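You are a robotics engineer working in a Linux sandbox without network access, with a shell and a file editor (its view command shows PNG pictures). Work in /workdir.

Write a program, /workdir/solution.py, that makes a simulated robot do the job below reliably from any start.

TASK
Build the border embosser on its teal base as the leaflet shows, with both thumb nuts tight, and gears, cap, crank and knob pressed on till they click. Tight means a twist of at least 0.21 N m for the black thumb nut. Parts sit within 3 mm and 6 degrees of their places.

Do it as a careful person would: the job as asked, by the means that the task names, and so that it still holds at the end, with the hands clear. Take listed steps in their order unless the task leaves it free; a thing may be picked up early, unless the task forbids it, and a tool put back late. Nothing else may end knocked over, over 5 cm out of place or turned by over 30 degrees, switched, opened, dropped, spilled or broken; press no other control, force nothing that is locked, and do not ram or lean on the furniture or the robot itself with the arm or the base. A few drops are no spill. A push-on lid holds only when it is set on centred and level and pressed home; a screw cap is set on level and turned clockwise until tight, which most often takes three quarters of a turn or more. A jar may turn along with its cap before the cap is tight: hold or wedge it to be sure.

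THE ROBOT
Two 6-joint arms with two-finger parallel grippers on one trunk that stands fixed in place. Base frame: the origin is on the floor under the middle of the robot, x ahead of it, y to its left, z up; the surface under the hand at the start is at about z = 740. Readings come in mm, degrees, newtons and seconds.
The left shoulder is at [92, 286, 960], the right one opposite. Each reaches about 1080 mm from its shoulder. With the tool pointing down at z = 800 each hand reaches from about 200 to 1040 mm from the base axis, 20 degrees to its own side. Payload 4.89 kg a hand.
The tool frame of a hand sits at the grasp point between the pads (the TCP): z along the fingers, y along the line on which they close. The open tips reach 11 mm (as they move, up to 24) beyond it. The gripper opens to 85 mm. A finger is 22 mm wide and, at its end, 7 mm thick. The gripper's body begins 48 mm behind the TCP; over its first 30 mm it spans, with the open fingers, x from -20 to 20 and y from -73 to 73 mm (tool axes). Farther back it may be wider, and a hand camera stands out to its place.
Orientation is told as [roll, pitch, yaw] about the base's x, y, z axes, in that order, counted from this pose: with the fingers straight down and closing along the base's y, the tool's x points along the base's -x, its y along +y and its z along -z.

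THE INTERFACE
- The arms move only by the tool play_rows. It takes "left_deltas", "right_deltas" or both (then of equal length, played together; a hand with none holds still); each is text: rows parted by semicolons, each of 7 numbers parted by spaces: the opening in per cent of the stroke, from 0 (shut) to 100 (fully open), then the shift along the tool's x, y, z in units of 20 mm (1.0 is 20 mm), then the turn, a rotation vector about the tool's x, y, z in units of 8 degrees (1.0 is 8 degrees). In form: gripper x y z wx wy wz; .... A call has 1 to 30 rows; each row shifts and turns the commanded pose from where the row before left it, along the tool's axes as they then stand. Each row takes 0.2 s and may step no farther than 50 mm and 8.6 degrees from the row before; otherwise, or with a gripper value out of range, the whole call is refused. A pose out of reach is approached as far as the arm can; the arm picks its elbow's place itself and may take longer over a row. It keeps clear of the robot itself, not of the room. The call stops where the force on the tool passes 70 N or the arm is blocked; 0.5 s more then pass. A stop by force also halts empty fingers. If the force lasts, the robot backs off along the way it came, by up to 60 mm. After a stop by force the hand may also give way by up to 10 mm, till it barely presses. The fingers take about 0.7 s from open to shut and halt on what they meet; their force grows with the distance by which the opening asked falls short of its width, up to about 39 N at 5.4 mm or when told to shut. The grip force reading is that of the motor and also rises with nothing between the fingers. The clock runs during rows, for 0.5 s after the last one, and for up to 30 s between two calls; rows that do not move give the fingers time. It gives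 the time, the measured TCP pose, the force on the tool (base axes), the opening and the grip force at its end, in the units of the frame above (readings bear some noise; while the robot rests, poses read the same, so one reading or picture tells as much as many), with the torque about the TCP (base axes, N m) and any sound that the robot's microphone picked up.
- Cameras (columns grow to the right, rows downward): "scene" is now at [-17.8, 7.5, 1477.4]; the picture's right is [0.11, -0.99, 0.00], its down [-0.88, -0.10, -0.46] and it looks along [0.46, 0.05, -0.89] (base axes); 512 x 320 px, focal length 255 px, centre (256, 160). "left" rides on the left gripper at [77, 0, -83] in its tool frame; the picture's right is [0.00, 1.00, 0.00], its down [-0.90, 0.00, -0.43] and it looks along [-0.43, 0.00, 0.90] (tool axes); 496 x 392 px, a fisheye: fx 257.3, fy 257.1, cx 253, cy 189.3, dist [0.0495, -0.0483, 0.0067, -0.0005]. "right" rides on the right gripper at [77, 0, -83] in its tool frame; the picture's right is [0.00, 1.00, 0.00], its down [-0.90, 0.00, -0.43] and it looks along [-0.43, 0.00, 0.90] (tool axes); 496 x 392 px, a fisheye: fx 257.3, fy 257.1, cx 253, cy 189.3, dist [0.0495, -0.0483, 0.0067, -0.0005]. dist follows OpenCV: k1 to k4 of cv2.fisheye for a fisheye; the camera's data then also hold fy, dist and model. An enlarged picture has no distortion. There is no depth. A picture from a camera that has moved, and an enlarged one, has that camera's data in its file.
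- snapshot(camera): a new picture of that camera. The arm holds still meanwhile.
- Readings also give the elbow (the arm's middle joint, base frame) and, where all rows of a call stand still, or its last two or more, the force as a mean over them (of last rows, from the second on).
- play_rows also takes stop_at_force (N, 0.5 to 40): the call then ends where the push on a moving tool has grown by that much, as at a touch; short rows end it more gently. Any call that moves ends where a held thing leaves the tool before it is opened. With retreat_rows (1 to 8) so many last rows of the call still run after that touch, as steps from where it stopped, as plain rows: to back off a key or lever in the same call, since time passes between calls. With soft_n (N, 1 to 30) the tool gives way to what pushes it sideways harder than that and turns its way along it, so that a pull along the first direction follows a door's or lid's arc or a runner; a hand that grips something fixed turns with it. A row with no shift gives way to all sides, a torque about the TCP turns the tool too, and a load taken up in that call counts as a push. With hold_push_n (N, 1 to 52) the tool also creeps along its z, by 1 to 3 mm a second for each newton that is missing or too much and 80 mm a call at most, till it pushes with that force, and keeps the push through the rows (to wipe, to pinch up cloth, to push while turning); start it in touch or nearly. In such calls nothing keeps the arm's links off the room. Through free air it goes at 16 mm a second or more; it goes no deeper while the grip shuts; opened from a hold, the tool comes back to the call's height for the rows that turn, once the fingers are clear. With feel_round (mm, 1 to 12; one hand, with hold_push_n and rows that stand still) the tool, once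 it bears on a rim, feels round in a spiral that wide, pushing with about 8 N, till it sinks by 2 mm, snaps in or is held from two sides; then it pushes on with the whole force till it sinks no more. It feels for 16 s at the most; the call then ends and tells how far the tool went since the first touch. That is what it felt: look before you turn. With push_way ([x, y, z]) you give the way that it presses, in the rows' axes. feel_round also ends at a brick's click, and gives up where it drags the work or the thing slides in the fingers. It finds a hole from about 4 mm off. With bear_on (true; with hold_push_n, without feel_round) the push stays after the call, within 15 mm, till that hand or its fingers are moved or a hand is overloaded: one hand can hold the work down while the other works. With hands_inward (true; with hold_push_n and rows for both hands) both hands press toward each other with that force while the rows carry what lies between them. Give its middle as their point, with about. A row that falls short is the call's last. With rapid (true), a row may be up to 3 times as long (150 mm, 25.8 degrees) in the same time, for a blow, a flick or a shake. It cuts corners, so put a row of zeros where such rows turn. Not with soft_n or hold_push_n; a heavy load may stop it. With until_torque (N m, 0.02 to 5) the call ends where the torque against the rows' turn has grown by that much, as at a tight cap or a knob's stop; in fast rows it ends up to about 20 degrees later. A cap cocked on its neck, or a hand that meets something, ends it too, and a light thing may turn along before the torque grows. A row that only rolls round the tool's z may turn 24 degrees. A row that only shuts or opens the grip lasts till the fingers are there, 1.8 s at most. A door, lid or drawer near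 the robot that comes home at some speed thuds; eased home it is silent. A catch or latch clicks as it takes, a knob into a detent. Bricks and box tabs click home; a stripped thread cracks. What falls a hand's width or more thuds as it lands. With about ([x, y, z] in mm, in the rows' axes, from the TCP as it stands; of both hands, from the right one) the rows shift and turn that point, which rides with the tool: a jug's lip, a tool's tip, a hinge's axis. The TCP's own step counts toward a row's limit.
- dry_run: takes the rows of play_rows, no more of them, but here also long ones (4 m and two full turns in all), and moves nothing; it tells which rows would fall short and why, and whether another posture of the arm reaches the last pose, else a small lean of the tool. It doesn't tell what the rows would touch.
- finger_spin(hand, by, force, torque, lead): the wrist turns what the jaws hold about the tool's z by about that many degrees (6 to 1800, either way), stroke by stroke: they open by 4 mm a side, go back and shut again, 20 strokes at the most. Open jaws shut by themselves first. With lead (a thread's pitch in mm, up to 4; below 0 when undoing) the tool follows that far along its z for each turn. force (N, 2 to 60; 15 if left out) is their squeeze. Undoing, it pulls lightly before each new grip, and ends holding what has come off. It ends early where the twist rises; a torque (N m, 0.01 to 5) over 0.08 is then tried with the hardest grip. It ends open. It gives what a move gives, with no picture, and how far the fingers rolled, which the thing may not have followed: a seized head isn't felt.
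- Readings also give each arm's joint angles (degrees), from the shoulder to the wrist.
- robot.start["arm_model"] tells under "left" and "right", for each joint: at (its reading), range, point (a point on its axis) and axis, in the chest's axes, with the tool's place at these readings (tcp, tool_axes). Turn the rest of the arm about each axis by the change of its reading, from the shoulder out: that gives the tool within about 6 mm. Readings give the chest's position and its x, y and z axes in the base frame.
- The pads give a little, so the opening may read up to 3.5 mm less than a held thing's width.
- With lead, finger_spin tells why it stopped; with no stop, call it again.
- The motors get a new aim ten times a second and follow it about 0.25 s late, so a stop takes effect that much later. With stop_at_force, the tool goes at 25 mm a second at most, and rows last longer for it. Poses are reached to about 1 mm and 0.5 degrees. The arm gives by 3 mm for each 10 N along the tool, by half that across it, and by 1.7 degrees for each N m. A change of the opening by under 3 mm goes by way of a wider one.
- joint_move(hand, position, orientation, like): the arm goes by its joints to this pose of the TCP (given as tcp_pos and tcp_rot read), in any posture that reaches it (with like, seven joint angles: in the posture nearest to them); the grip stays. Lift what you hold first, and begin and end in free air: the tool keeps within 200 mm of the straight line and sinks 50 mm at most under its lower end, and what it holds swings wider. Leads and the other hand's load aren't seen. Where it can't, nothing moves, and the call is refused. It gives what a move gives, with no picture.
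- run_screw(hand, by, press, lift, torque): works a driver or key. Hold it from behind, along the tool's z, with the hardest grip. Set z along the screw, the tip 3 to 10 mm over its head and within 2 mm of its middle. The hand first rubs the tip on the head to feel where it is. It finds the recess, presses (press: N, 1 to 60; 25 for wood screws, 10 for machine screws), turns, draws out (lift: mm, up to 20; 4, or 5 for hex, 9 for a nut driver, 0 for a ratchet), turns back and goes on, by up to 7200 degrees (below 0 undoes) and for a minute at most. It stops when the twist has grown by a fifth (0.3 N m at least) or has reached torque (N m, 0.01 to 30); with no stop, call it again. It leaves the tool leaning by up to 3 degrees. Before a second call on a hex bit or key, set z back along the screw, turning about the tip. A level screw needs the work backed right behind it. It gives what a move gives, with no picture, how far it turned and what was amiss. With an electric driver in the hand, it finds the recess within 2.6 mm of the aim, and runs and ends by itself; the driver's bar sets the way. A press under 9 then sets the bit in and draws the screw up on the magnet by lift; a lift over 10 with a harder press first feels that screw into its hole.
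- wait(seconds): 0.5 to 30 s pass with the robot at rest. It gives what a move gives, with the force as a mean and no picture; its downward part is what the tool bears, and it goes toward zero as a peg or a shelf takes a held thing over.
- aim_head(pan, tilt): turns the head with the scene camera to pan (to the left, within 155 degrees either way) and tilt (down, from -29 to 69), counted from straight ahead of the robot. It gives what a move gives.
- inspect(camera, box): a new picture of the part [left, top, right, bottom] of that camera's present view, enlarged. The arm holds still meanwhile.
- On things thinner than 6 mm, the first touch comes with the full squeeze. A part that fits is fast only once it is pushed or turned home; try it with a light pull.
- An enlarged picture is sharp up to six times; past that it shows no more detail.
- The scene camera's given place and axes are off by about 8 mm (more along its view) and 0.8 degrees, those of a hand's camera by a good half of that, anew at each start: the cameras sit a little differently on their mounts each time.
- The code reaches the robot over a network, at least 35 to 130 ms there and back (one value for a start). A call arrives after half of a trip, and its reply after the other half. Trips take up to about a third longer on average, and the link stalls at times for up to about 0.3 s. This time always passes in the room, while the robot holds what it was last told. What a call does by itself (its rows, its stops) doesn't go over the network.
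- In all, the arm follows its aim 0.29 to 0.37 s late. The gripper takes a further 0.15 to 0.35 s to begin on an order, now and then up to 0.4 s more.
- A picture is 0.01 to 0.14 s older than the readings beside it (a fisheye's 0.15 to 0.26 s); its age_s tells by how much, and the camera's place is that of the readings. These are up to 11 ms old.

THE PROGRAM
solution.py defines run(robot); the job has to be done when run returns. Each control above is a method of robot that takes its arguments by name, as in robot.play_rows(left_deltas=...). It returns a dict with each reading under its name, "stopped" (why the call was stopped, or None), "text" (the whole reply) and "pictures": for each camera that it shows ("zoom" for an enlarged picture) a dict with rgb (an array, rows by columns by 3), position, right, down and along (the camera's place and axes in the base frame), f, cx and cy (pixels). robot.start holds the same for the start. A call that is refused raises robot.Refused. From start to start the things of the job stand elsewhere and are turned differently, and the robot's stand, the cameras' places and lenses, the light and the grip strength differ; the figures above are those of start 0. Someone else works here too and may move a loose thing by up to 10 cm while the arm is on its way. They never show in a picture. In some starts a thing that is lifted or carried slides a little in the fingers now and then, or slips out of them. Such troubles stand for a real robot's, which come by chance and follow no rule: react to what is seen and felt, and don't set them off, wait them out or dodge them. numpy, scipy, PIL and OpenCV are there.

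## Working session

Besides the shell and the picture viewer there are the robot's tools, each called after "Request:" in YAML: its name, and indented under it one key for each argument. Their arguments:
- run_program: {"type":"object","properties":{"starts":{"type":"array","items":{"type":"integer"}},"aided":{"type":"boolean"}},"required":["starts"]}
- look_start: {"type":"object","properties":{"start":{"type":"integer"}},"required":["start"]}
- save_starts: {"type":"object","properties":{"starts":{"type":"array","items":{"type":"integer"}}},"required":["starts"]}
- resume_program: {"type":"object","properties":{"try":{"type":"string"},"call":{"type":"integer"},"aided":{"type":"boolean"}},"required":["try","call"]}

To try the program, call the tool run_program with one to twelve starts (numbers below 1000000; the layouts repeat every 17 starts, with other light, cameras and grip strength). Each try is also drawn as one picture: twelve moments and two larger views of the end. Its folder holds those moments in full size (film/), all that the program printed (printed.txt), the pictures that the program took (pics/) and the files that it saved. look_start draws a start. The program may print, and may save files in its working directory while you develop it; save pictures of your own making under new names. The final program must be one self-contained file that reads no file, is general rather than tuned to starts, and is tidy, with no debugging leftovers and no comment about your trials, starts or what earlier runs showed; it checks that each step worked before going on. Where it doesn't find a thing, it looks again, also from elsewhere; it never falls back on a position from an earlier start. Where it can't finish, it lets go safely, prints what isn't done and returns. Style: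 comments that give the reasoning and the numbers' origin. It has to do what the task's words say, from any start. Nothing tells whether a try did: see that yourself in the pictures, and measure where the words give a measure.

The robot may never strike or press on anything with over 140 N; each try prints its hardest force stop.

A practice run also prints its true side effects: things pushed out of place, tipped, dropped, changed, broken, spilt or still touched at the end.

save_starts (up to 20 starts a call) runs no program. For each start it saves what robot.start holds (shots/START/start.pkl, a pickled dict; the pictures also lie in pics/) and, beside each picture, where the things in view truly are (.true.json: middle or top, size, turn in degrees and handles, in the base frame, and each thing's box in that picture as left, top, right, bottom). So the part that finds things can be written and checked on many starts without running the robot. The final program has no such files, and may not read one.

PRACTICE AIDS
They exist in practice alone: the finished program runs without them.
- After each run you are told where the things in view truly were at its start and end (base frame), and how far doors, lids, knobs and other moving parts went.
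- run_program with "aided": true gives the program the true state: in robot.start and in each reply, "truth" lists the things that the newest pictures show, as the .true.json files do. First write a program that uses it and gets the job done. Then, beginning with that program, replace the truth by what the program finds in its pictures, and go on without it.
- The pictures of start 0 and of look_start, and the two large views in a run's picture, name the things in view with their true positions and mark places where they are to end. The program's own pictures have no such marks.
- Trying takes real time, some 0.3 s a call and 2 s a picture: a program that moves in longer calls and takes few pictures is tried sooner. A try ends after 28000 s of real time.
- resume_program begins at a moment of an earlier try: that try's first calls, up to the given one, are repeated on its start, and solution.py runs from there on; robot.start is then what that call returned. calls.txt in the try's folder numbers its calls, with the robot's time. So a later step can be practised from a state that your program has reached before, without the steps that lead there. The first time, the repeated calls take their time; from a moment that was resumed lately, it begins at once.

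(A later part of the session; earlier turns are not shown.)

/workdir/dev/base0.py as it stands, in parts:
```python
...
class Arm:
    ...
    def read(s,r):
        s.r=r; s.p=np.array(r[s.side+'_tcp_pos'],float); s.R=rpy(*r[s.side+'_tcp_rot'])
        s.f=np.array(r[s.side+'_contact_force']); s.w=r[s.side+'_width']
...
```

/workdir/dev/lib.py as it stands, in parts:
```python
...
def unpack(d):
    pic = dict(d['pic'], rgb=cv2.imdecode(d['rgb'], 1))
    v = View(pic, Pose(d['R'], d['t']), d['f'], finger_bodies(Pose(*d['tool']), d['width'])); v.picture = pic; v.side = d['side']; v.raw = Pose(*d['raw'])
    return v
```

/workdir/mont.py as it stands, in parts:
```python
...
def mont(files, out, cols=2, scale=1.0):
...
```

```bash
cd /workdir && python3 -c "
import json,glob
for f in sorted(glob.glob('shots/0/pics/*.true.json'))[:1]:
    print(open(f).read()[:1500])
"; ls shots/0 shots/0/pics; cat dev/t4.py; cat mont.py
```

```text
{"time_s": 0.0, "things": [{"name": "bronze bush", "centre": [507.0, 404.0, 748.0], "size": [21.0, 20.0, 15.0], "yaw": 169.0, "tilt": 10, "foot_top_z": [738.0, 758.0], "box": [237, 31, 254, 48]}, {"name": "bronze bush", "centre": [251.0, -59.0, 758.0], "size": [21.0, 20.0, 15.0], "yaw": -64.0, "tilt": 0, "foot_top_z": [751.0, 766.0]}, {"name": "bronze bush", "centre": [211.0, 59.0, 747.0], "size": [21.0, 20.0, 15.0], "yaw": -14.0, "tilt": 0, "foot_top_z": [740.0, 755.0]}, {"name": "bronze bush", "centre": [197.0, -159.0, 747.0], "size": [21.0, 20.0, 15.0], "yaw": -167.0, "tilt": 0, "foot_top_z": [740.0, 755.0]}, {"name": "brass pattern roller", "centre": [366.0, 415.0, 795.0], "size": [31.0, 31.0, 111.0], "yaw": -118.0, "tilt": 0, "foot_top_z": [740.0, 851.0], "box": [239, -100, 270, -51]}, {"name": "black pressure roller", "centre": [531.0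, 166.0, 755.0], "size": [31.0, 31.0, 102.0], "yaw": 4.0, "tilt": 90, "foot_top_z": [734.0, 777.0], "box": [52, 56, 109, 93]}, {"name": "white strip guide", "centre": [436.0, 450.0, 764.0], "size": [30.0, 12.0, 49.0], "yaw": -95.0, "tilt": 0, "foot_top_z": [740.0, 789.0], "box": [269, -30, 303, -5]}, {"name": "spacer tube", "centre": [516.0, 295.0, 766.0], "size": [18.0, 17.0, 52.0], "yaw": -156.0, "tilt": 0, "foot_top_z": [740.0, 792.0], "box": [139, 39, 170, 61]}, {"name": "white strip guide", "centre": [397.0, -75.0, 775.0], "size": [30.0, 12.0, 49.0], "yaw": 91.0, "tilt": 0, "foot_top_z": [751.0, 800.0], "box": [-10, 28, 0, 42]}, {"name
shots/0:
pics
start.pkl

shots/0/pics:
000_left.json
000_left.png
000_left.true.json
000_right.json
000_right.png
000_right.true.json
000_scene.json
000_scene.png
000_scene.true.json
from vis0 import *
L=pickle.load(open('../runs/007_start16/log.pkl','rb'))
O=np.array([477,-20,740]); a=v7(L[14]); b=v7(L[26])
pa=lambda x,y,z=740:a.onz(np.array([x,y])/1.7,z)-O
pb=lambda x,y,z=740:b.onz(np.array([x-843,y])/1.7,z)-O
print('bottom',pb(1007,335),pb(1333,335),pa(403,306),'stand',pa(310,387))
for z in range(900,1060,20): print(pb(957,587,z),pb(1343,588,z))
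print('front',pa(672,30),pa(823,512),'far',pb(1506,510),pb(900,510),pb(1686,335),'right',pa(0,318),pa(260,470))
import sys, cv2, numpy as np
def mont(files, out, cols=2, scale=1.0):
    ims=[cv2.imread(f) if isinstance(f,str) else f for f in files]
    ims=[cv2.resize(i,None,fx=scale,fy=scale,interpolation=cv2.INTER_CUBIC) for i in ims]
    h=max(i.shape[0] for i in ims); w=max(i.shape[1] for i in ims)
    rows=(len(ims)+cols-1)//cols
    M=np.zeros((rows*h,cols*w,3),np.uint8)
    for k,i in enumerate(ims):
        M[k//cols*h:k//cols*h+i.shape[0],k%cols*w:k%cols*w+i.shape[1]]=i
    cv2.imwrite(out,M)
if __name__=='__main__':
    mont(sys.argv[4:],sys.argv[1],int(sys.argv[2]),float(sys.argv[3]))
```

Request:
run_program:
  starts: [17]
  aided: true

```text
start 17: the program ran to its end; ended at 123 s after 80 calls; force stops 0; side effects: none; picture: runs/008_start17/film.png
truly, at the start (base frame, mm): bronze bush middle [507.0, 404.0, 748.0], turned 169.0 degrees; bronze bush middle [251.0, -59.0, 758.0], turned -64.0 degrees; bronze bush middle [211.0, 59.0, 747.0], turned -14.0 degrees; bronze bush middle [197.0, -159.0, 747.0], turned -166.0 degrees; brass pattern roller middle [366.0, 415.0, 795.0], turned -118.0 degrees; black pressure roller middle [531.0, 166.0, 755.0], turned 4.0 degrees; white strip guide middle [436.0, 450.0, 764.0], turned -95.0 degrees; spacer tube middle [516.0, 295.0, 766.0], turned -156.0 degrees; white strip guide middle [397.0, -75.0, 775.0], turned 91.0 degrees; spacer tube middle [251.0, 47.0, 777.0], turned -71.0 degrees; teal bridge plate middle [297.0, 80.0, 764.0], turned -90.0 degrees; black thumb nut middle [206.0, 345.0, 749.0], turned -80.0 degrees; black thumb nut middle [514.0, -98.0, 754.0], turned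 76.0 degrees; orange gear middle [428.0, -225.0, 759.0], turned -94.0 degrees; yellow gear middle [258.0, 232.0, 759.0], turned 15.0 degrees; silver crank middle [369.0, -259.0, 759.0], turned 125.0 degrees
truly, at the end (base frame, mm): bronze bush middle [507.0, 404.0, 748.0], turned 169.0 degrees; bronze bush middle [251.0, -59.0, 758.0], turned -64.0 degrees; bronze bush middle [211.0, 59.0, 747.0], turned -14.0 degrees; bronze bush middle [197.0, -159.0, 747.0], turned -166.0 degrees; brass pattern roller middle [366.0, 415.0, 795.0], turned -118.0 degrees; black pressure roller middle [531.0, 166.0, 755.0], turned 4.0 degrees; white strip guide middle [436.0, 450.0, 764.0], turned -95.0 degrees; spacer tube middle [516.0, 295.0, 766.0], turned -156.0 degrees; white strip guide middle [397.0, -75.0, 775.0], turned 91.0 degrees; spacer tube middle [251.0, 47.0, 777.0], turned -71.0 degrees; teal bridge plate middle [297.0, 80.0, 764.0], turned -90.0 degrees; black thumb nut middle [514.0, -98.0, 754.0], turned 76.0 degrees; orange gear middle [428.0, -225.0, 759.0], turned -94.0 degrees; yellow gear middle [258.0, 232.0, 759.0], turned 15.0 degrees; black spindle cap middle [208.0, 182.0, 746.0], turned 63.0 degrees; silver crank middle [369.0, -259.0, 759.0], turned 125.0 degrees
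```

```bash
cd /workdir && cat runs/008_start17/printed.txt | head -20; ls runs/008_start17; cat runs/008_start17/calls.txt | cut -c1-160 | head -90
```

```text
    0 [410.  65. 740.] 0.0
   26 calibrated left 7 0.34 [427.07  79.8  741.03   0.02  -0.15  -0.14   0.02  -2.84  -4.11   8.59  -0.14  -0.62   0.47  -1.62]
   77 calibrated right 7 0.39 [426.23  80.54 740.05   0.     0.06   0.11   0.03   3.82   0.41   2.07   0.09  -0.48  -0.2   -1.31]
                                                                                                                                                                                                                                                                                                                                                                                                                                                                                                                                                                                                                                                                                                                                                                                                                                                                                                                                                                                                                                                                                                                                                                                                                                                                                                                                                                                                                                                                                                                                                                                                                                                                                                                                                                                                                                                                                                                                                                                                                               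                                                                                                                                                                                                                                                                                                                                                                                                                                                                                                                                                                     
calls.txt
data.pkl
film
film.png
pics
printed.txt
solution.py
1 2.9 s play_rows
2 5.8 s play_rows
3 5.9 s inspect
4 8.3 s play_rows
5 8.3 s inspect
6 10.7 s play_rows
7 10.8 s inspect
8 13.4 s play_rows
9 13.4 s inspect
10 17.0 s play_rows
11 17.1 s inspect
12 20.3 s play_rows
13 20.3 s inspect
14 27.1 s play_rows
15 28.3 s play_rows
16 28.3 s inspect
17 32.0 s play_rows
18 32.0 s inspect
19 32.1 s inspect
20 34.2 s play_rows
21 34.3 s inspect
22 34.3 s inspect
23 36.7 s play_rows
24 36.8 s inspect
25 36.8 s inspect
26 39.0 s play_rows
27 39.0 s inspect
28 39.1 s inspect
29 42.3 s play_rows
30 42.3 s inspect
31 46.1 s play_rows
32 46.2 s inspect
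33 49.9 s play_rows
34 50.0 s inspect
35 53.8 s play_rows
36 53.8 s inspect
37 56.4 s play_rows
38 60.1 s play_rows
39 60.2 s inspect
40 62.6 s play_rows
41 62.6 s inspect
42 65.0 s play_rows
43 65.0 s inspect
44 67.6 s play_rows
45 67.7 s inspect
46 71.3 s play_rows
47 71.3 s inspect
48 74.5 s play_rows
49 74.6 s inspect
50 81.4 s play_rows
51 82.5 s play_rows
52 82.6 s inspect
53 86.2 s play_rows
54 86.3 s inspect
55 86.3 s inspect
56 88.5 s play_rows
57 88.5 s inspect
58 88.6 s inspect
59 90.9 s play_rows
60 91.0 s inspect
61 91.0 s inspect
62 93.2 s play_rows
63 93.2 s inspect
64 93.3 s inspect
65 96.5 s play_rows
66 96.6 s inspect
67 100.3 s play_rows
68 100.4 s inspect
69 104.2 s play_rows
70 104.2 s inspect
71 108.0 s play_rows
72 108.0 s inspect
73 111.8 s play_rows
74 111.8 s inspect
75 115.6 s play_rows
76 115.6 s inspect
77 119.4 s play_rows
78 119.4 s inspect
79 123.2 s play_rows
80 123.3 s inspect
```

```bash
cd /workdir && cat > dev/t5.py <<'E'
import sys; sys.path[:0]=['/workdir','/workdir/dev']
from lib import *
from mont import mont
D=pickle.load(open(sys.argv[1]+'/data.pkl','rb'))
vs=[unpack(d) for d in D['survey']]
mont([v.rgb[...,::-1] for v in vs],'tmp/s.png',4,0.8)
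print(len(vs),[round(v.f) for v in vs])
E
python3 dev/t5.py runs/008_start17
```

```text
16 [666, 539, 690, 577, 695, 585, 663, 548, 690, 574, 711, 603, 708, 603, 688, 571]
```

View /workdir/tmp/s.png

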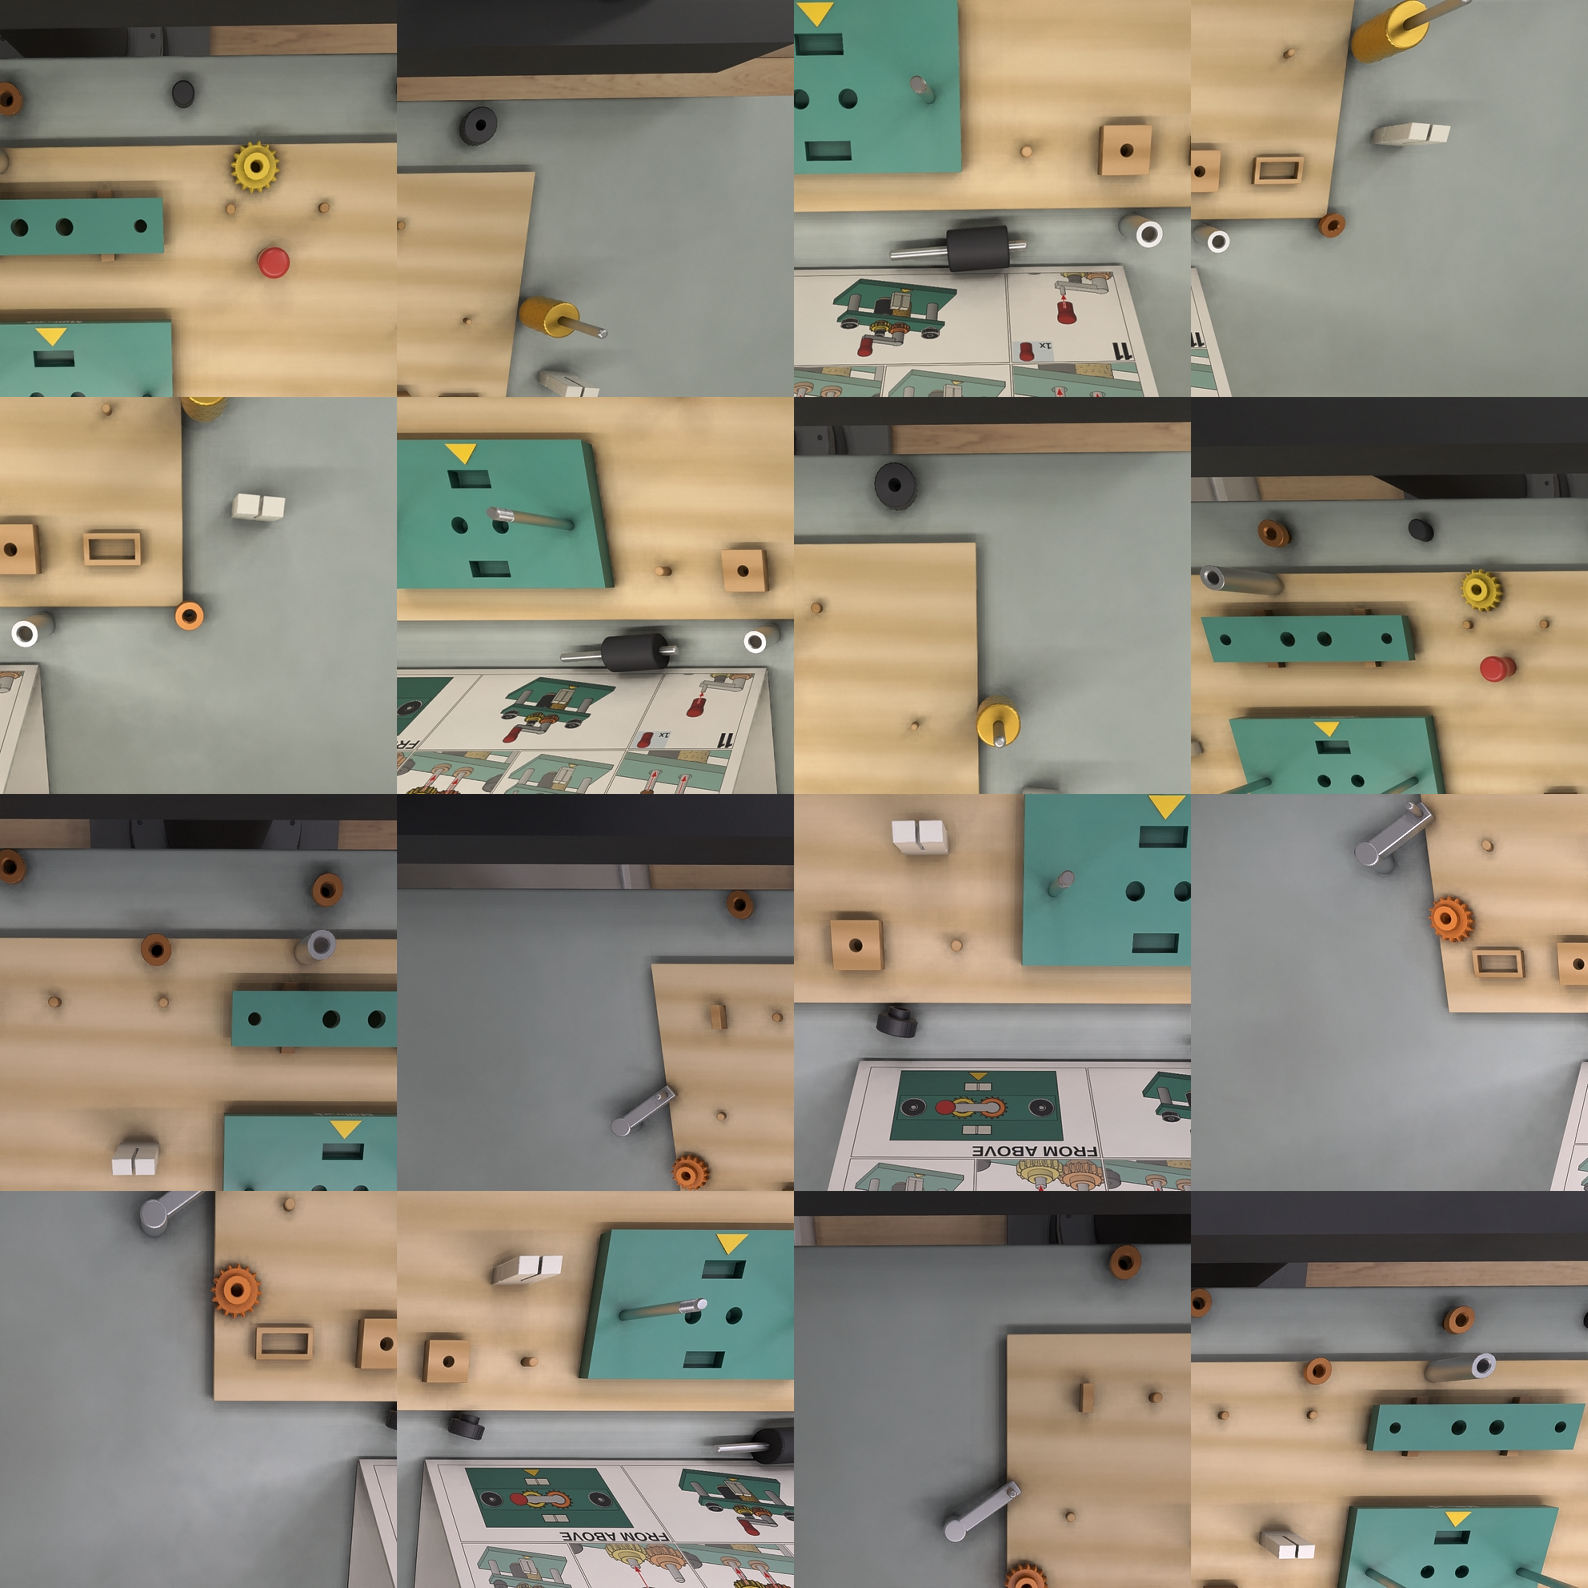

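Request:
run_program:
  starts: [18,19,20,21,22,23,24,25,26,27,28,29]
  aided: true

```text
start 18: the program ran to its end; ended at 113 s after 76 calls; force stops 0; side effects: none; picture: runs/009_start18/film.png
truly, at the start (base frame, mm): bronze bush middle [321.0, 59.0, 747.0], turned 120.0 degrees; bronze bush middle [605.0, -373.0, 747.0], turned -179.0 degrees; bronze bush middle [491.0, 96.0, 758.0], turned -90.0 degrees; bronze bush middle [509.0, -347.0, 748.0], turned -96.0 degrees; brass pattern roller middle [321.0, 278.0, 795.0], turned -16.0 degrees; black pressure roller middle [417.0, -333.0, 802.0], turned -12.0 degrees; white strip guide middle [613.0, 329.0, 764.0], turned -61.0 degrees; spacer tube middle [296.0, 214.0, 766.0], turned 25.0 degrees; white strip guide middle [511.0, -304.0, 775.0], turned -174.0 degrees; spacer tube middle [621.0, 24.0, 766.0], turned -80.0 degrees; teal bridge plate middle [397.0, -20.0, 764.0], turned -90.0 degrees; black thumb nut middle [378.0, 319.0, 749.0], turned -169.0 degrees; black thumb nut middle [343.0, -317.0, 760.0], turned -58.0 degrees; orange gear middle [304.0, 8.0, 748.0], turned 11.0 degrees; yellow gear middle [506.0, 234.0, 759.0], turned 174.0 degrees; black spindle cap middle [505.0, 357.0, 746.0], turned 70.0 degrees
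truly, at the end (base frame, mm): bronze bush middle [321.0, 59.0, 747.0], turned 120.0 degrees; bronze bush middle [605.0, -373.0, 747.0], turned -179.0 degrees; bronze bush middle [491.0, 96.0, 758.0], turned -90.0 degrees; bronze bush middle [509.0, -347.0, 748.0], turned -96.0 degrees; brass pattern roller middle [321.0, 278.0, 795.0], turned -16.0 degrees; black pressure roller middle [417.0, -333.0, 802.0], turned -12.0 degrees; white strip guide middle [613.0, 329.0, 764.0], turned -61.0 degrees; spacer tube middle [296.0, 214.0, 766.0], turned 25.0 degrees; white strip guide middle [511.0, -304.0, 775.0], turned -174.0 degrees; spacer tube middle [621.0, 24.0, 766.0], turned -80.0 degrees; teal bridge plate middle [397.0, -20.0, 764.0], turned -90.0 degrees; black thumb nut middle [378.0, 319.0, 749.0], turned -169.0 degrees; black thumb nut middle [343.0, -317.0, 760.0], turned -58.0 degrees; orange gear middle [304.0, 8.0, 748.0], turned 11.0 degrees; yellow gear middle [506.0, 234.0, 759.0], turned 174.0 degrees; black spindle cap middle [505.0, 357.0, 746.0], turned 70.0 degrees

start 19: the program ran to its end; ended at 105 s after 72 calls; force stops 0; side effects: none; picture: runs/009_start19/film.png
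truly, at the start (base frame, mm): bronze bush middle [628.0, 303.0, 747.0], turned -36.0 degrees; bronze bush middle [406.0, -359.0, 747.0], turned -178.0 degrees; bronze bush middle [397.0, 118.0, 758.0], turned -177.0 degrees; bronze bush middle [616.0, -174.0, 747.0], turned -24.0 degrees; brass pattern roller middle [469.0, 330.0, 795.0], turned -137.0 degrees; black pressure roller middle [326.0, 20.0, 791.0], turned -21.0 degrees; white strip guide middle [306.0, 130.0, 764.0], turned 121.0 degrees; spacer tube middle [393.0, 171.0, 777.0], turned -168.0 degrees; white strip guide middle [585.0, -262.0, 775.0], turned -56.0 degrees; spacer tube middle [564.0, -372.0, 749.0], turned 174.0 degrees; teal bridge plate middle [397.0, -20.0, 764.0], turned -90.0 degrees; black thumb nut middle [380.0, 223.0, 760.0], turned -38.0 degrees; black thumb nut middle [659.0, -299.0, 749.0], turned 29.0 degrees; orange gear middle [317.0, -56.0, 748.0], turned -20.0 degrees; yellow gear middle [508.0, 176.0, 759.0], turned 104.0 degrees; black spindle cap middle [306.0, 233.0, 746.0], turned -47.0 degrees
truly, at the end (base frame, mm): bronze bush middle [628.0, 303.0, 747.0], turned -36.0 degrees; bronze bush middle [406.0, -359.0, 747.0], turned -178.0 degrees; bronze bush middle [397.0, 118.0, 758.0], turned -177.0 degrees; bronze bush middle [616.0, -174.0, 747.0], turned -24.0 degrees; brass pattern roller middle [469.0, 330.0, 795.0], turned -137.0 degrees; black pressure roller middle [326.0, 20.0, 791.0], turned -21.0 degrees; white strip guide middle [306.0, 130.0, 764.0], turned 121.0 degrees; spacer tube middle [393.0, 171.0, 777.0], turned -168.0 degrees; white strip guide middle [585.0, -262.0, 775.0], turned -56.0 degrees; spacer tube middle [564.0, -372.0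, 749.0], turned 174.0 degrees; teal bridge plate middle [397.0, -20.0, 764.0], turned -90.0 degrees; black thumb nut middle [380.0, 223.0, 760.0], turned -38.0 degrees; black thumb nut middle [659.0, -299.0, 749.0], turned 29.0 degrees; orange gear middle [317.0, -56.0, 748.0], turned -20.0 degrees; yellow gear middle [508.0, 176.0, 759.0], turned 104.0 degrees; black spindle cap middle [306.0, 233.0, 746.0], turned -47.0 degrees

start 20: the program ran to its end; ended at 127 s after 80 calls; force stops 0; side effects: none; picture: runs/009_start20/film.png
truly, at the start (base frame, mm): bronze bush middle [549.0, 341.0, 758.0], turned 81.0 degrees; bronze bush middle [467.0, -278.0, 747.0], turned -93.0 degrees; bronze bush middle [282.0, 280.0, 750.0], turned 116.0 degrees; bronze bush middle [350.0, -215.0, 758.0], turned -73.0 degrees; brass pattern roller middle [561.0, 278.0, 795.0], turned 41.0 degrees; black pressure roller middle [451.0, -134.0, 802.0], turned -116.0 degrees; white strip guide middle [340.0, 446.0, 764.0], turned -156.0 degrees; spacer tube middle [386.0, 398.0, 777.0], turned -156.0 degrees; white strip guide middle [261.0, 20.0, 764.0], turned 30.0 degrees; spacer tube middle [460.0, -39.0, 777.0], turned 177.0 degrees; teal bridge plate middle [347.0, 80.0, 764.0], turned -90.0 degrees; black thumb nut middle [342.0, -107.0, 760.0], turned -148.0 degrees; black thumb nut middle [562.0, 45.0, 751.0], turned -102.0 degrees; orange gear middle [261.0, -51.0, 748.0], turned 7.0 degrees; yellow gear middle [271.0, 370.0, 748.0], turned -38.0 degrees; black spindle cap middle [250.0, 210.0, 746.0], turned 43.0 degrees
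truly, at the end (base frame, mm): bronze bush middle [549.0, 341.0, 758.0], turned 81.0 degrees; bronze bush middle [467.0, -278.0, 747.0], turned -93.0 degrees; bronze bush middle [282.0, 280.0, 750.0], turned 116.0 degrees; bronze bush middle [350.0, -215.0, 758.0], turned -73.0 degrees; brass pattern roller middle [561.0, 278.0, 795.0], turned 41.0 degrees; black pressure roller middle [451.0, -134.0, 802.0], turned -116.0 degrees; white strip guide middle [340.0, 446.0, 764.0], turned -156.0 degrees; spacer tube middle [386.0, 398.0, 777.0], turned -156.0 degrees; white strip guide middle [261.0, 20.0, 764.0], turned 30.0 degrees; spacer tube middle [460.0, -39.0, 777.0], turned 177.0 degrees; teal bridge plate middle [347.0, 80.0, 764.0], turned -90.0 degrees; black thumb nut middle [342.0, -107.0, 760.0], turned -148.0 degrees; black thumb nut middle [562.0, 45.0, 751.0], turned -102.0 degrees; orange gear middle [261.0, -51.0, 748.0], turned 7.0 degrees; yellow gear middle [271.0, 370.0, 748.0], turned -38.0 degrees; black spindle cap middle [250.0, 210.0, 746.0], turned 43.0 degrees

start 21: the program crashed; ended at 22 s after 12 calls; force stops 0; side effects: none; picture: runs/009_start21/film.png
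truly, at the start (base frame, mm): bronze bush middle [643.0, 314.0, 747.0], turned 129.0 degrees; bronze bush middle [811.0, -371.0, 747.0], turned -18.0 degrees; bronze bush middle [594.0, 338.0, 747.0], turned 61.0 degrees; bronze bush middle [657.0, -243.0, 758.0], turned 38.0 degrees; brass pattern roller middle [509.0, 241.0, 795.0], turned 113.0 degrees; black pressure roller middle [592.0, -240.0, 802.0], turned -30.0 degrees; white strip guide middle [836.0, 219.0, 764.0], turned 61.0 degrees; spacer tube middle [719.0, 316.0, 766.0], turned 151.0 degrees; white strip guide middle [716.0, -242.0, 775.0], turned 88.0 degrees; spacer tube middle [529.0, -141.0, 766.0], turned 0.0 degrees; teal bridge plate middle [597.0, -20.0, 764.0], turned -90.0 degrees; black thumb nut middle [507.0, -31.0, 749.0], turned 8.0 degrees; black thumb nut middle [797.0, -194.0, 760.0], turned -88.0 degrees; orange gear middle [836.0, -286.0, 748.0], turned 28.0 degrees; yellow gear middle [515.0, 310.0, 748.0], turned -147.0 degrees; black spindle cap middle [853.0, 259.0, 746.0], turned -29.0 degrees
truly, at the end (base frame, mm): bronze bush middle [643.0, 314.0, 747.0], turned 129.0 degrees; bronze bush middle [811.0, -371.0, 747.0], turned -18.0 degrees; bronze bush middle [594.0, 338.0, 747.0], turned 61.0 degrees; bronze bush middle [657.0, -243.0, 758.0], turned 38.0 degrees; brass pattern roller middle [509.0, 241.0, 795.0], turned 113.0 degrees; black pressure roller middle [592.0, -240.0, 802.0], turned -30.0 degrees; white strip guide middle [836.0, 219.0, 764.0], turned 61.0 degrees; spacer tube middle [719.0, 316.0, 766.0], turned 151.0 degrees; white strip guide middle [716.0, -242.0, 775.0], turned 88.0 degrees; spacer tube middle [529.0, -141.0, 766.0], turned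 0.0 degrees; teal bridge plate middle [597.0, -20.0, 764.0], turned -90.0 degrees; black thumb nut middle [507.0, -31.0, 749.0], turned 8.0 degrees; black thumb nut middle [797.0, -194.0, 760.0], turned -88.0 degrees; orange gear middle [836.0, -286.0, 748.0], turned 28.0 degrees; yellow gear middle [515.0, 310.0, 748.0], turned -147.0 degrees; black spindle cap middle [853.0, 259.0, 746.0], turned -29.0 degrees
                                                                                                                                                                                                                                                                                                                                                                                                                                                                                                                                                                                                                                                                                                                                                                                                                                                                                                                                                                                                                                                                                                                                                                                                                                                                                                                                                                                                                                                                                                                                                                                                                                                                                                                                                                                                                                                                                                                                                              
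Traceback (most recent call last):
  File "solution.py", line 844, in run
    out['calib'][arm.side] = [pack(v) for v in calibrate(arm)]
                                               ~~~~~~~~~^^^^^
  File "solution.py", line 802, in calibrate
    raise Trouble(f"the {arm.side} camera could not be calibrated on the base")
<run_path>.Trouble: the left camera could not be calibrated on the base

start 22: the program crashed; ended at 86 s after 56 calls; force stops 0; side effects: none; picture: runs/009_start22/film.png
truly, at the start (base frame, mm): bronze bush middle [193.0, -52.0, 747.0], turned 119.0 degrees; bronze bush middle [513.0, -62.0, 747.0], turned 131.0 degrees; bronze bush middle [193.0, 141.0, 747.0], turned -175.0 degrees; bronze bush middle [440.0, -181.0, 758.0], turned 12.0 degrees; brass pattern roller middle [379.0, 326.0, 795.0], turned -84.0 degrees; black pressure roller middle [407.0, -299.0, 766.0], turned -22.0 degrees; white strip guide middle [430.0, 237.0, 775.0], turned -112.0 degrees; spacer tube middle [474.0, 335.0, 749.0], turned 7.0 degrees; white strip guide middle [513.0, -182.0, 764.0], turned 85.0 degrees; spacer tube middle [248.0, 53.0, 777.0], turned 12.0 degrees; teal bridge plate middle [297.0, -20.0, 764.0], turned -90.0 degrees; black thumb nut middle [482.0, 153.0, 760.0], turned 170.0 degrees; black thumb nut middle [210.0, -282.0, 749.0], turned -127.0 degrees; orange gear middle [388.0, -194.0, 759.0], turned -151.0 degrees; yellow gear middle [396.0, 119.0, 759.0], turned -159.0 degrees; black spindle cap middle [483.0, 220.0, 757.0], turned -105.0 degrees
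truly, at the end (base frame, mm): bronze bush middle [193.0, -52.0, 747.0], turned 119.0 degrees; bronze bush middle [513.0, -62.0, 747.0], turned 131.0 degrees; bronze bush middle [193.0, 141.0, 747.0], turned -175.0 degrees; bronze bush middle [440.0, -181.0, 758.0], turned 12.0 degrees; brass pattern roller middle [379.0, 326.0, 795.0], turned -84.0 degrees; black pressure roller middle [407.0, -299.0, 766.0], turned -22.0 degrees; white strip guide middle [430.0, 237.0, 775.0], turned -112.0 degrees; spacer tube middle [474.0, 335.0, 749.0], turned 7.0 degrees; white strip guide middle [513.0, -182.0, 764.0], turned 85.0 degrees; spacer tube middle [248.0, 53.0, 777.0], turned 12.0 degrees; teal bridge plate middle [297.0, -20.0, 764.0], turned -90.0 degrees; black thumb nut middle [482.0, 153.0, 760.0], turned 170.0 degrees; black thumb nut middle [210.0, -282.0, 749.0], turned -127.0 degrees; orange gear middle [388.0, -194.0, 759.0], turned -151.0 degrees; yellow gear middle [396.0, 119.0, 759.0], turned -159.0 degrees; black spindle cap middle [483.0, 220.0, 757.0], turned -105.0 degrees
                                                                                                                                                                                                                                                                                                                                                                                                                                                                                                                                                                                                                                                                                                                                                                                                                                                                                                                                                                                                                                                                                                                                                                                                                                                                                                                                     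                                                                                                                                                                                                                                                                                                                                                                                                                                                                                                                                                                                                                        
Traceback (most recent call last):
  File "solution.py", line 844, in run
    out['calib'][arm.side] = [pack(v) for v in calibrate(arm)]
                                               ~~~~~~~~~^^^^^
  File "solution.py", line 802, in calibrate
    raise Trouble(f"the {arm.side} camera could not be calibrated on the base")
<run_path>.Trouble: the right camera could not be calibrated on the base

start 23: the program ran to its end; ended at 130 s after 84 calls; force stops 0; side effects: none; picture: runs/009_start23/film.png
truly, at the start (base frame, mm): bronze bush middle [285.0, 23.0, 748.0], turned -162.0 degrees; bronze bush middle [305.0, -255.0, 758.0], turned 57.0 degrees; bronze bush middle [367.0, 131.0, 758.0], turned 46.0 degrees; bronze bush middle [470.0, -187.0, 758.0], turned 18.0 degrees; brass pattern roller middle [558.0, -61.0, 795.0], turned 82.0 degrees; black pressure roller middle [523.0, -453.0, 755.0], turned -178.0 degrees; white strip guide middle [404.0, 217.0, 775.0], turned 6.0 degrees; spacer tube middle [562.0, 42.0, 766.0], turned -12.0 degrees; white strip guide middle [530.0, -194.0, 775.0], turned 39.0 degrees; spacer tube middle [247.0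, -343.0, 766.0], turned -86.0 degrees; teal bridge plate middle [347.0, -70.0, 764.0], turned -90.0 degrees; black thumb nut middle [464.0, -262.0, 760.0], turned 103.0 degrees; black thumb nut middle [577.0, -316.0, 749.0], turned -143.0 degrees; orange gear middle [380.0, -396.0, 756.0], turned 20.0 degrees; yellow gear middle [479.0, 116.0, 759.0], turned 131.0 degrees; black spindle cap middle [293.0, 183.0, 757.0], turned 178.0 degrees
truly, at the end (base frame, mm): bronze bush middle [285.0, 23.0, 748.0], turned -162.0 degrees; bronze bush middle [305.0, -255.0, 758.0], turned 57.0 degrees; bronze bush middle [367.0, 131.0, 758.0], turned 46.0 degrees; bronze bush middle [470.0, -187.0, 758.0], turned 18.0 degrees; brass pattern roller middle [558.0, -61.0, 795.0], turned 82.0 degrees; black pressure roller middle [523.0, -453.0, 755.0], turned -178.0 degrees; white strip guide middle [404.0, 217.0, 775.0], turned 6.0 degrees; spacer tube middle [562.0, 42.0, 766.0], turned -12.0 degrees; white strip guide middle [530.0, -194.0, 775.0], turned 39.0 degrees; spacer tube middle [247.0, -343.0, 766.0], turned -86.0 degrees; teal bridge plate middle [347.0, -70.0, 764.0], turned -90.0 degrees; black thumb nut middle [464.0, -262.0, 760.0], turned 103.0 degrees; black thumb nut middle [577.0, -316.0, 749.0], turned -143.0 degrees; orange gear middle [380.0, -396.0, 756.0], turned 20.0 degrees; yellow gear middle [479.0, 116.0, 759.0], turned 131.0 degrees; black spindle cap middle [293.0, 183.0, 757.0], turned 178.0 degrees

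start 24: the program ran to its end; ended at 133 s after 84 calls; force stops 0; side effects: none; picture: runs/009_start24/film.png
truly, at the start (base frame, mm): bronze bush middle [251.0, 36.0, 747.0], turned 105.0 degrees; bronze bush middle [273.0, 118.0, 747.0], turned -24.0 degrees; bronze bush middle [561.0, 296.0, 748.0], turned -26.0 degrees; bronze bush middle [406.0, -324.0, 747.0], turned -175.0 degrees; brass pattern roller middle [496.0, 154.0, 806.0], turned 143.0 degrees; black pressure roller middle [251.0, -193.0, 791.0], turned 113.0 degrees; white strip guide middle [413.0, 380.0, 764.0], turned 123.0 degrees; spacer tube middle [379.0, 324.0, 777.0], turned 76.0 degrees; white strip guide middle [253.0, 2.0, 746.0], turned -102.0 degrees; spacer tube middle [550.0, -134.0, 777.0], turned -36.0 degrees; teal bridge plate middle [347.0, 30.0, 764.0], turned -90.0 degrees; black thumb nut middle [274.0, 219.0, 754.0], turned 88.0 degrees; black thumb nut middle [562.0, 79.0, 751.0], turned -56.0 degrees; orange gear middle [253.0, -99.0, 748.0], turned -145.0 degrees; yellow gear middle [335.0, 387.0, 748.0], turned -85.0 degrees; black spindle cap middle [455.0, 265.0, 757.0], turned 172.0 degrees
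truly, at the end (base frame, mm): bronze bush middle [251.0, 36.0, 747.0], turned 105.0 degrees; bronze bush middle [273.0, 118.0, 747.0], turned -24.0 degrees; bronze bush middle [561.0, 296.0, 748.0], turned -26.0 degrees; bronze bush middle [406.0, -324.0, 747.0], turned -175.0 degrees; brass pattern roller middle [496.0, 154.0, 806.0], turned 143.0 degrees; black pressure roller middle [251.0, -193.0, 791.0], turned 113.0 degrees; white strip guide middle [413.0, 380.0, 764.0], turned 123.0 degrees; spacer tube middle [379.0, 324.0, 777.0], turned 76.0 degrees; white strip guide middle [253.0, 2.0, 746.0], turned -102.0 degrees; spacer tube middle [550.0, -134.0, 777.0], turned -36.0 degrees; teal bridge plate middle [347.0, 30.0, 764.0], turned -90.0 degrees; black thumb nut middle [274.0, 219.0, 754.0], turned 88.0 degrees; black thumb nut middle [562.0, 79.0, 751.0], turned -56.0 degrees; orange gear middle [253.0, -99.0, 748.0], turned -145.0 degrees; yellow gear middle [335.0, 387.0, 748.0], turned -85.0 degrees; black spindle cap middle [455.0, 265.0, 757.0], turned 172.0 degrees

start 25: the program ran to its end; ended at 131 s after 84 calls; force stops 0; side effects: none; picture: runs/009_start25/film.png
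truly, at the start (base frame, mm): bronze bush middle [616.0, 174.0, 747.0], turned 34.0 degrees; bronze bush middle [551.0, -256.0, 747.0], turned 4.0 degrees; bronze bush middle [568.0, 430.0, 747.0], turned -111.0 degrees; bronze bush middle [446.0, -167.0, 758.0], turned 89.0 degrees; brass pattern roller middle [427.0, 250.0, 806.0], turned -7.0 degrees; black pressure roller middle [612.0, -34.0, 791.0], turned -154.0 degrees; white strip guide middle [353.0, 195.0, 775.0], turned -100.0 degrees; spacer tube middle [483.0, 258.0, 777.0], turned -100.0 degrees; white strip guide middle [509.0, -312.0, 746.0], turned -157.0 degrees; spacer tube middle [474.0, -273.0, 749.0], turned 166.0 degrees; teal bridge plate middle [397.0, 80.0, 764.0], turned -90.0 degrees; black thumb nut middle [318.0, 376.0, 749.0], turned -70.0 degrees; black thumb nut middle [323.0, -200.0, 749.0], turned -47.0 degrees; orange gear middle [332.0, 132.0, 755.0], turned -14.0 degrees; yellow gear middle [508.0, 207.0, 759.0], turned -96.0 degrees; black spindle cap middle [516.0, 397.0, 757.0], turned 162.0 degrees
truly, at the end (base frame, mm): bronze bush middle [616.0, 174.0, 747.0], turned 34.0 degrees; bronze bush middle [551.0, -256.0, 747.0], turned 4.0 degrees; bronze bush middle [568.0, 430.0, 747.0], turned -111.0 degrees; bronze bush middle [446.0, -167.0, 758.0], turned 89.0 degrees; brass pattern roller middle [427.0, 250.0, 806.0], turned -7.0 degrees; black pressure roller middle [612.0, -34.0, 791.0], turned -154.0 degrees; white strip guide middle [353.0, 195.0, 775.0], turned -100.0 degrees; spacer tube middle [483.0, 258.0, 777.0], turned -100.0 degrees; white strip guide middle [509.0, -312.0, 746.0], turned -157.0 degrees; spacer tube middle [474.0, -273.0, 749.0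], turned 166.0 degrees; teal bridge plate middle [397.0, 80.0, 764.0], turned -90.0 degrees; black thumb nut middle [318.0, 376.0, 749.0], turned -70.0 degrees; black thumb nut middle [323.0, -200.0, 749.0], turned -47.0 degrees; orange gear middle [332.0, 132.0, 755.0], turned -14.0 degrees; yellow gear middle [508.0, 207.0, 759.0], turned -96.0 degrees; black spindle cap middle [516.0, 397.0, 757.0], turned 162.0 degrees

start 26: the program ran to its end; ended at 124 s after 80 calls; force stops 0; side effects: none; picture: runs/009_start26/film.png
truly, at the start (base frame, mm): bronze bush middle [297.0, -167.0, 747.0], turned 30.0 degrees; bronze bush middle [590.0, -290.0, 758.0], turned 176.0 degrees; bronze bush middle [350.0, -6.0, 758.0], turned 6.0 degrees; bronze bush middle [467.0, -221.0, 758.0], turned 146.0 degrees; brass pattern roller middle [328.0, 258.0, 795.0], turned 66.0 degrees; black pressure roller middle [614.0, 59.0, 791.0], turned 80.0 degrees; white strip guide middle [430.0, 188.0, 775.0], turned 94.0 degrees; spacer tube middle [627.0, 151.0, 758.0], turned -141.0 degrees; white strip guide middle [435.0, -301.0, 775.0], turned -42.0 degrees; spacer tube middle [631.0, -260.0, 749.0], turned 88.0 degrees; teal bridge plate middle [397.0, -20.0, 764.0], turned -90.0 degrees; black thumb nut middle [321.0, 182.0, 749.0], turned 12.0 degrees; black thumb nut middle [511.0, 133.0, 760.0], turned -121.0 degrees; orange gear middle [317.0, 48.0, 748.0], turned -125.0 degrees; yellow gear middle [538.0, 351.0, 748.0], turned -106.0 degrees; black spindle cap middle [444.0, 276.0, 757.0], turned 100.0 degrees
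truly, at the end (base frame, mm): bronze bush middle [297.0, -167.0, 747.0], turned 30.0 degrees; bronze bush middle [590.0, -290.0, 758.0], turned 176.0 degrees; bronze bush middle [350.0, -6.0, 758.0], turned 6.0 degrees; bronze bush middle [467.0, -221.0, 758.0], turned 146.0 degrees; brass pattern roller middle [328.0, 258.0, 795.0], turned 66.0 degrees; black pressure roller middle [614.0, 59.0, 791.0], turned 80.0 degrees; white strip guide middle [430.0, 188.0, 775.0], turned 94.0 degrees; spacer tube middle [627.0, 151.0, 758.0], turned -141.0 degrees; white strip guide middle [435.0, -301.0, 775.0], turned -42.0 degrees; spacer tube middle [631.0, -260.0, 749.0], turned 88.0 degrees; teal bridge plate middle [397.0, -20.0, 764.0], turned -90.0 degrees; black thumb nut middle [321.0, 182.0, 749.0], turned 12.0 degrees; black thumb nut middle [511.0, 133.0, 760.0], turned -121.0 degrees; orange gear middle [317.0, 48.0, 748.0], turned -125.0 degrees; yellow gear middle [538.0, 351.0, 748.0], turned -106.0 degrees; black spindle cap middle [444.0, 276.0, 757.0], turned 100.0 degrees

start 27: the program crashed; ended at 69 s after 38 calls; force stops 0; side effects: none; picture: runs/009_start27/film.png
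truly, at the start (base frame, mm): bronze bush middle [578.0, 353.0, 747.0], turned -115.0 degrees; bronze bush middle [546.0, 50.0, 747.0], turned -2.0 degrees; bronze bush middle [545.0, 277.0, 747.0], turned -106.0 degrees; bronze bush middle [583.0, -242.0, 748.0], turned -144.0 degrees; brass pattern roller middle [673.0, 210.0, 806.0], turned -141.0 degrees; black pressure roller middle [667.0, -161.0, 802.0], turned -60.0 degrees; white strip guide middle [809.0, 197.0, 775.0], turned 179.0 degrees; spacer tube middle [565.0, 321.0, 749.0], turned 80.0 degrees; white strip guide middle [808.0, -310.0, 764.0], turned -127.0 degrees; spacer tube middle [565.0, -93.0, 749.0], turned 85.0 degrees; teal bridge plate middle [647.0, 30.0, 764.0], turned -90.0 degrees; black thumb nut middle [573.0, -4.0, 749.0], turned -48.0 degrees; black thumb nut middle [869.0, -112.0, 754.0], turned -90.0 degrees; orange gear middle [703.0, -268.0, 759.0], turned -6.0 degrees; yellow gear middle [747.0, 337.0, 759.0], turned 72.0 degrees; black spindle cap middle [679.0, 424.0, 746.0], turned 54.0 degrees
truly, at the end (base frame, mm): bronze bush middle [578.0, 353.0, 747.0], turned -115.0 degrees; bronze bush middle [546.0, 50.0, 747.0], turned -2.0 degrees; bronze bush middle [545.0, 277.0, 747.0], turned -106.0 degrees; bronze bush middle [583.0, -242.0, 748.0], turned -144.0 degrees; brass pattern roller middle [673.0, 210.0, 806.0], turned -141.0 degrees; black pressure roller middle [667.0, -161.0, 802.0], turned -60.0 degrees; white strip guide middle [809.0, 197.0, 775.0], turned 179.0 degrees; spacer tube middle [565.0, 321.0, 749.0], turned 80.0 degrees; white strip guide middle [808.0, -310.0, 764.0], turned -127.0 degrees; spacer tube middle [565.0, -93.0, 749.0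], turned 85.0 degrees; teal bridge plate middle [647.0, 30.0, 764.0], turned -90.0 degrees; black thumb nut middle [573.0, -4.0, 749.0], turned -48.0 degrees; black thumb nut middle [869.0, -112.0, 754.0], turned -90.0 degrees; orange gear middle [703.0, -268.0, 759.0], turned -6.0 degrees; yellow gear middle [747.0, 337.0, 759.0], turned 72.0 degrees; black spindle cap middle [679.0, 424.0, 746.0], turned 54.0 degrees
                                                                                                                                                                                                                                                                                                                                                                                                                                                                                                                                                                                                                                                                                                                                                                                                                                                                                                                                                                                                                                                                                                                                                                                                                                                                                                                                                                                                                                                                                                                                                                                                                                                                                                                                                                                                                                                                                                                                                             
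Traceback (most recent call last):
  File "solution.py", line 844, in run
    out['calib'][arm.side] = [pack(v) for v in calibrate(arm)]
                                               ~~~~~~~~~^^^^^
  File "solution.py", line 802, in calibrate
    raise Trouble(f"the {arm.side} camera could not be calibrated on the base")
<run_path>.Trouble: the right camera could not be calibrated on the base

start 28: the program ran to its end; ended at 131 s after 84 calls; force stops 0; side effects: none; picture: runs/009_start28/film.png
truly, at the start (base frame, mm): bronze bush middle [426.0, 48.0, 758.0], turned -59.0 degrees; bronze bush middle [511.0, -201.0, 749.0], turned -78.0 degrees; bronze bush middle [450.0, 92.0, 758.0], turned -104.0 degrees; bronze bush middle [348.0, -289.0, 758.0], turned 109.0 degrees; brass pattern roller middle [285.0, 245.0, 806.0], turned -136.0 degrees; black pressure roller middle [334.0, -401.0, 791.0], turned -132.0 degrees; white strip guide middle [316.0, 99.0, 775.0], turned 42.0 degrees; spacer tube middle [233.0, -64.0, 766.0], turned 24.0 degrees; white strip guide middle [200.0, -297.0, 764.0], turned -47.0 degrees; spacer tube middle [206.0, -146.0, 749.0], turned 95.0 degrees; teal bridge plate middle [297.0, -70.0, 764.0], turned -90.0 degrees; black thumb nut middle [360.0, 272.0, 749.0], turned -103.0 degrees; black thumb nut middle [400.0, -242.0, 760.0], turned -54.0 degrees; orange gear middle [427.0, -364.0, 759.0], turned -146.0 degrees; yellow gear middle [236.0, 101.0, 756.0], turned 178.0 degrees; black spindle cap middle [203.0, -107.0, 746.0], turned 106.0 degrees
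truly, at the end (base frame, mm): bronze bush middle [426.0, 48.0, 758.0], turned -59.0 degrees; bronze bush middle [511.0, -201.0, 749.0], turned -78.0 degrees; bronze bush middle [450.0, 92.0, 758.0], turned -104.0 degrees; bronze bush middle [348.0, -289.0, 758.0], turned 109.0 degrees; brass pattern roller middle [285.0, 245.0, 806.0], turned -136.0 degrees; black pressure roller middle [334.0, -401.0, 791.0], turned -132.0 degrees; white strip guide middle [316.0, 99.0, 775.0], turned 42.0 degrees; spacer tube middle [233.0, -64.0, 766.0], turned 24.0 degrees; white strip guide middle [200.0, -297.0, 764.0], turned -47.0 degrees; spacer tube middle [206.0, -146.0, 749.0], turned 95.0 degrees; teal bridge plate middle [297.0, -70.0, 764.0], turned -90.0 degrees; black thumb nut middle [360.0, 272.0, 749.0], turned -103.0 degrees; black thumb nut middle [400.0, -242.0, 760.0], turned -54.0 degrees; orange gear middle [427.0, -364.0, 759.0], turned -146.0 degrees; yellow gear middle [236.0, 101.0, 756.0], turned 178.0 degrees; black spindle cap middle [203.0, -107.0, 746.0], turned 106.0 degrees

start 29: the program ran to its end; ended at 124 s after 80 calls; force stops 0; side effects: none; picture: runs/009_start29/film.png
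truly, at the start (base frame, mm): bronze bush middle [425.0, 198.0, 758.0], turned -165.0 degrees; bronze bush middle [201.0, 122.0, 747.0], turned -18.0 degrees; bronze bush middle [369.0, 237.0, 758.0], turned -14.0 degrees; bronze bush middle [446.0, -271.0, 747.0], turned 155.0 degrees; brass pattern roller middle [289.0, 266.0, 806.0], turned -140.0 degrees; black pressure roller middle [341.0, -67.0, 802.0], turned -10.0 degrees; white strip guide middle [210.0, 250.0, 764.0], turned 9.0 degrees; spacer tube middle [517.0, 281.0, 766.0], turned -13.0 degrees; white strip guide middle [496.0, -29.0, 775.0], turned 4.0 degrees; spacer tube middle [409.0, -187.0, 777.0], turned -68.0 degrees; teal bridge plate middle [297.0, 80.0, 764.0], turned -90.0 degrees; black thumb nut middle [405.0, 363.0, 760.0], turned 159.0 degrees; black thumb nut middle [346.0, -257.0, 754.0], turned 5.0 degrees; orange gear middle [221.0, -62.0, 748.0], turned 137.0 degrees; yellow gear middle [553.0, 393.0, 748.0], turned 27.0 degrees; black spindle cap middle [335.0, 394.0, 757.0], turned -91.0 degrees
truly, at the end (base frame, mm): bronze bush middle [425.0, 198.0, 758.0], turned -165.0 degrees; bronze bush middle [201.0, 122.0, 747.0], turned -18.0 degrees; bronze bush middle [369.0, 237.0, 758.0], turned -14.0 degrees; bronze bush middle [446.0, -271.0, 747.0], turned 155.0 degrees; brass pattern roller middle [289.0, 266.0, 806.0], turned -140.0 degrees; black pressure roller middle [341.0, -67.0, 802.0], turned -10.0 degrees; white strip guide middle [210.0, 250.0, 764.0], turned 9.0 degrees; spacer tube middle [517.0, 281.0, 766.0], turned -13.0 degrees; white strip guide middle [496.0, -29.0, 775.0], turned 4.0 degrees; spacer tube middle [409.0, -187.0, 777.0], turned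 -68.0 degrees; teal bridge plate middle [297.0, 80.0, 764.0], turned -90.0 degrees; black thumb nut middle [405.0, 363.0, 760.0], turned 159.0 degrees; black thumb nut middle [346.0, -257.0, 754.0], turned 5.0 degrees; orange gear middle [221.0, -62.0, 748.0], turned 137.0 degrees; yellow gear middle [553.0, 393.0, 748.0], turned 27.0 degrees; black spindle cap middle [335.0, 394.0, 757.0], turned -91.0 degrees
```

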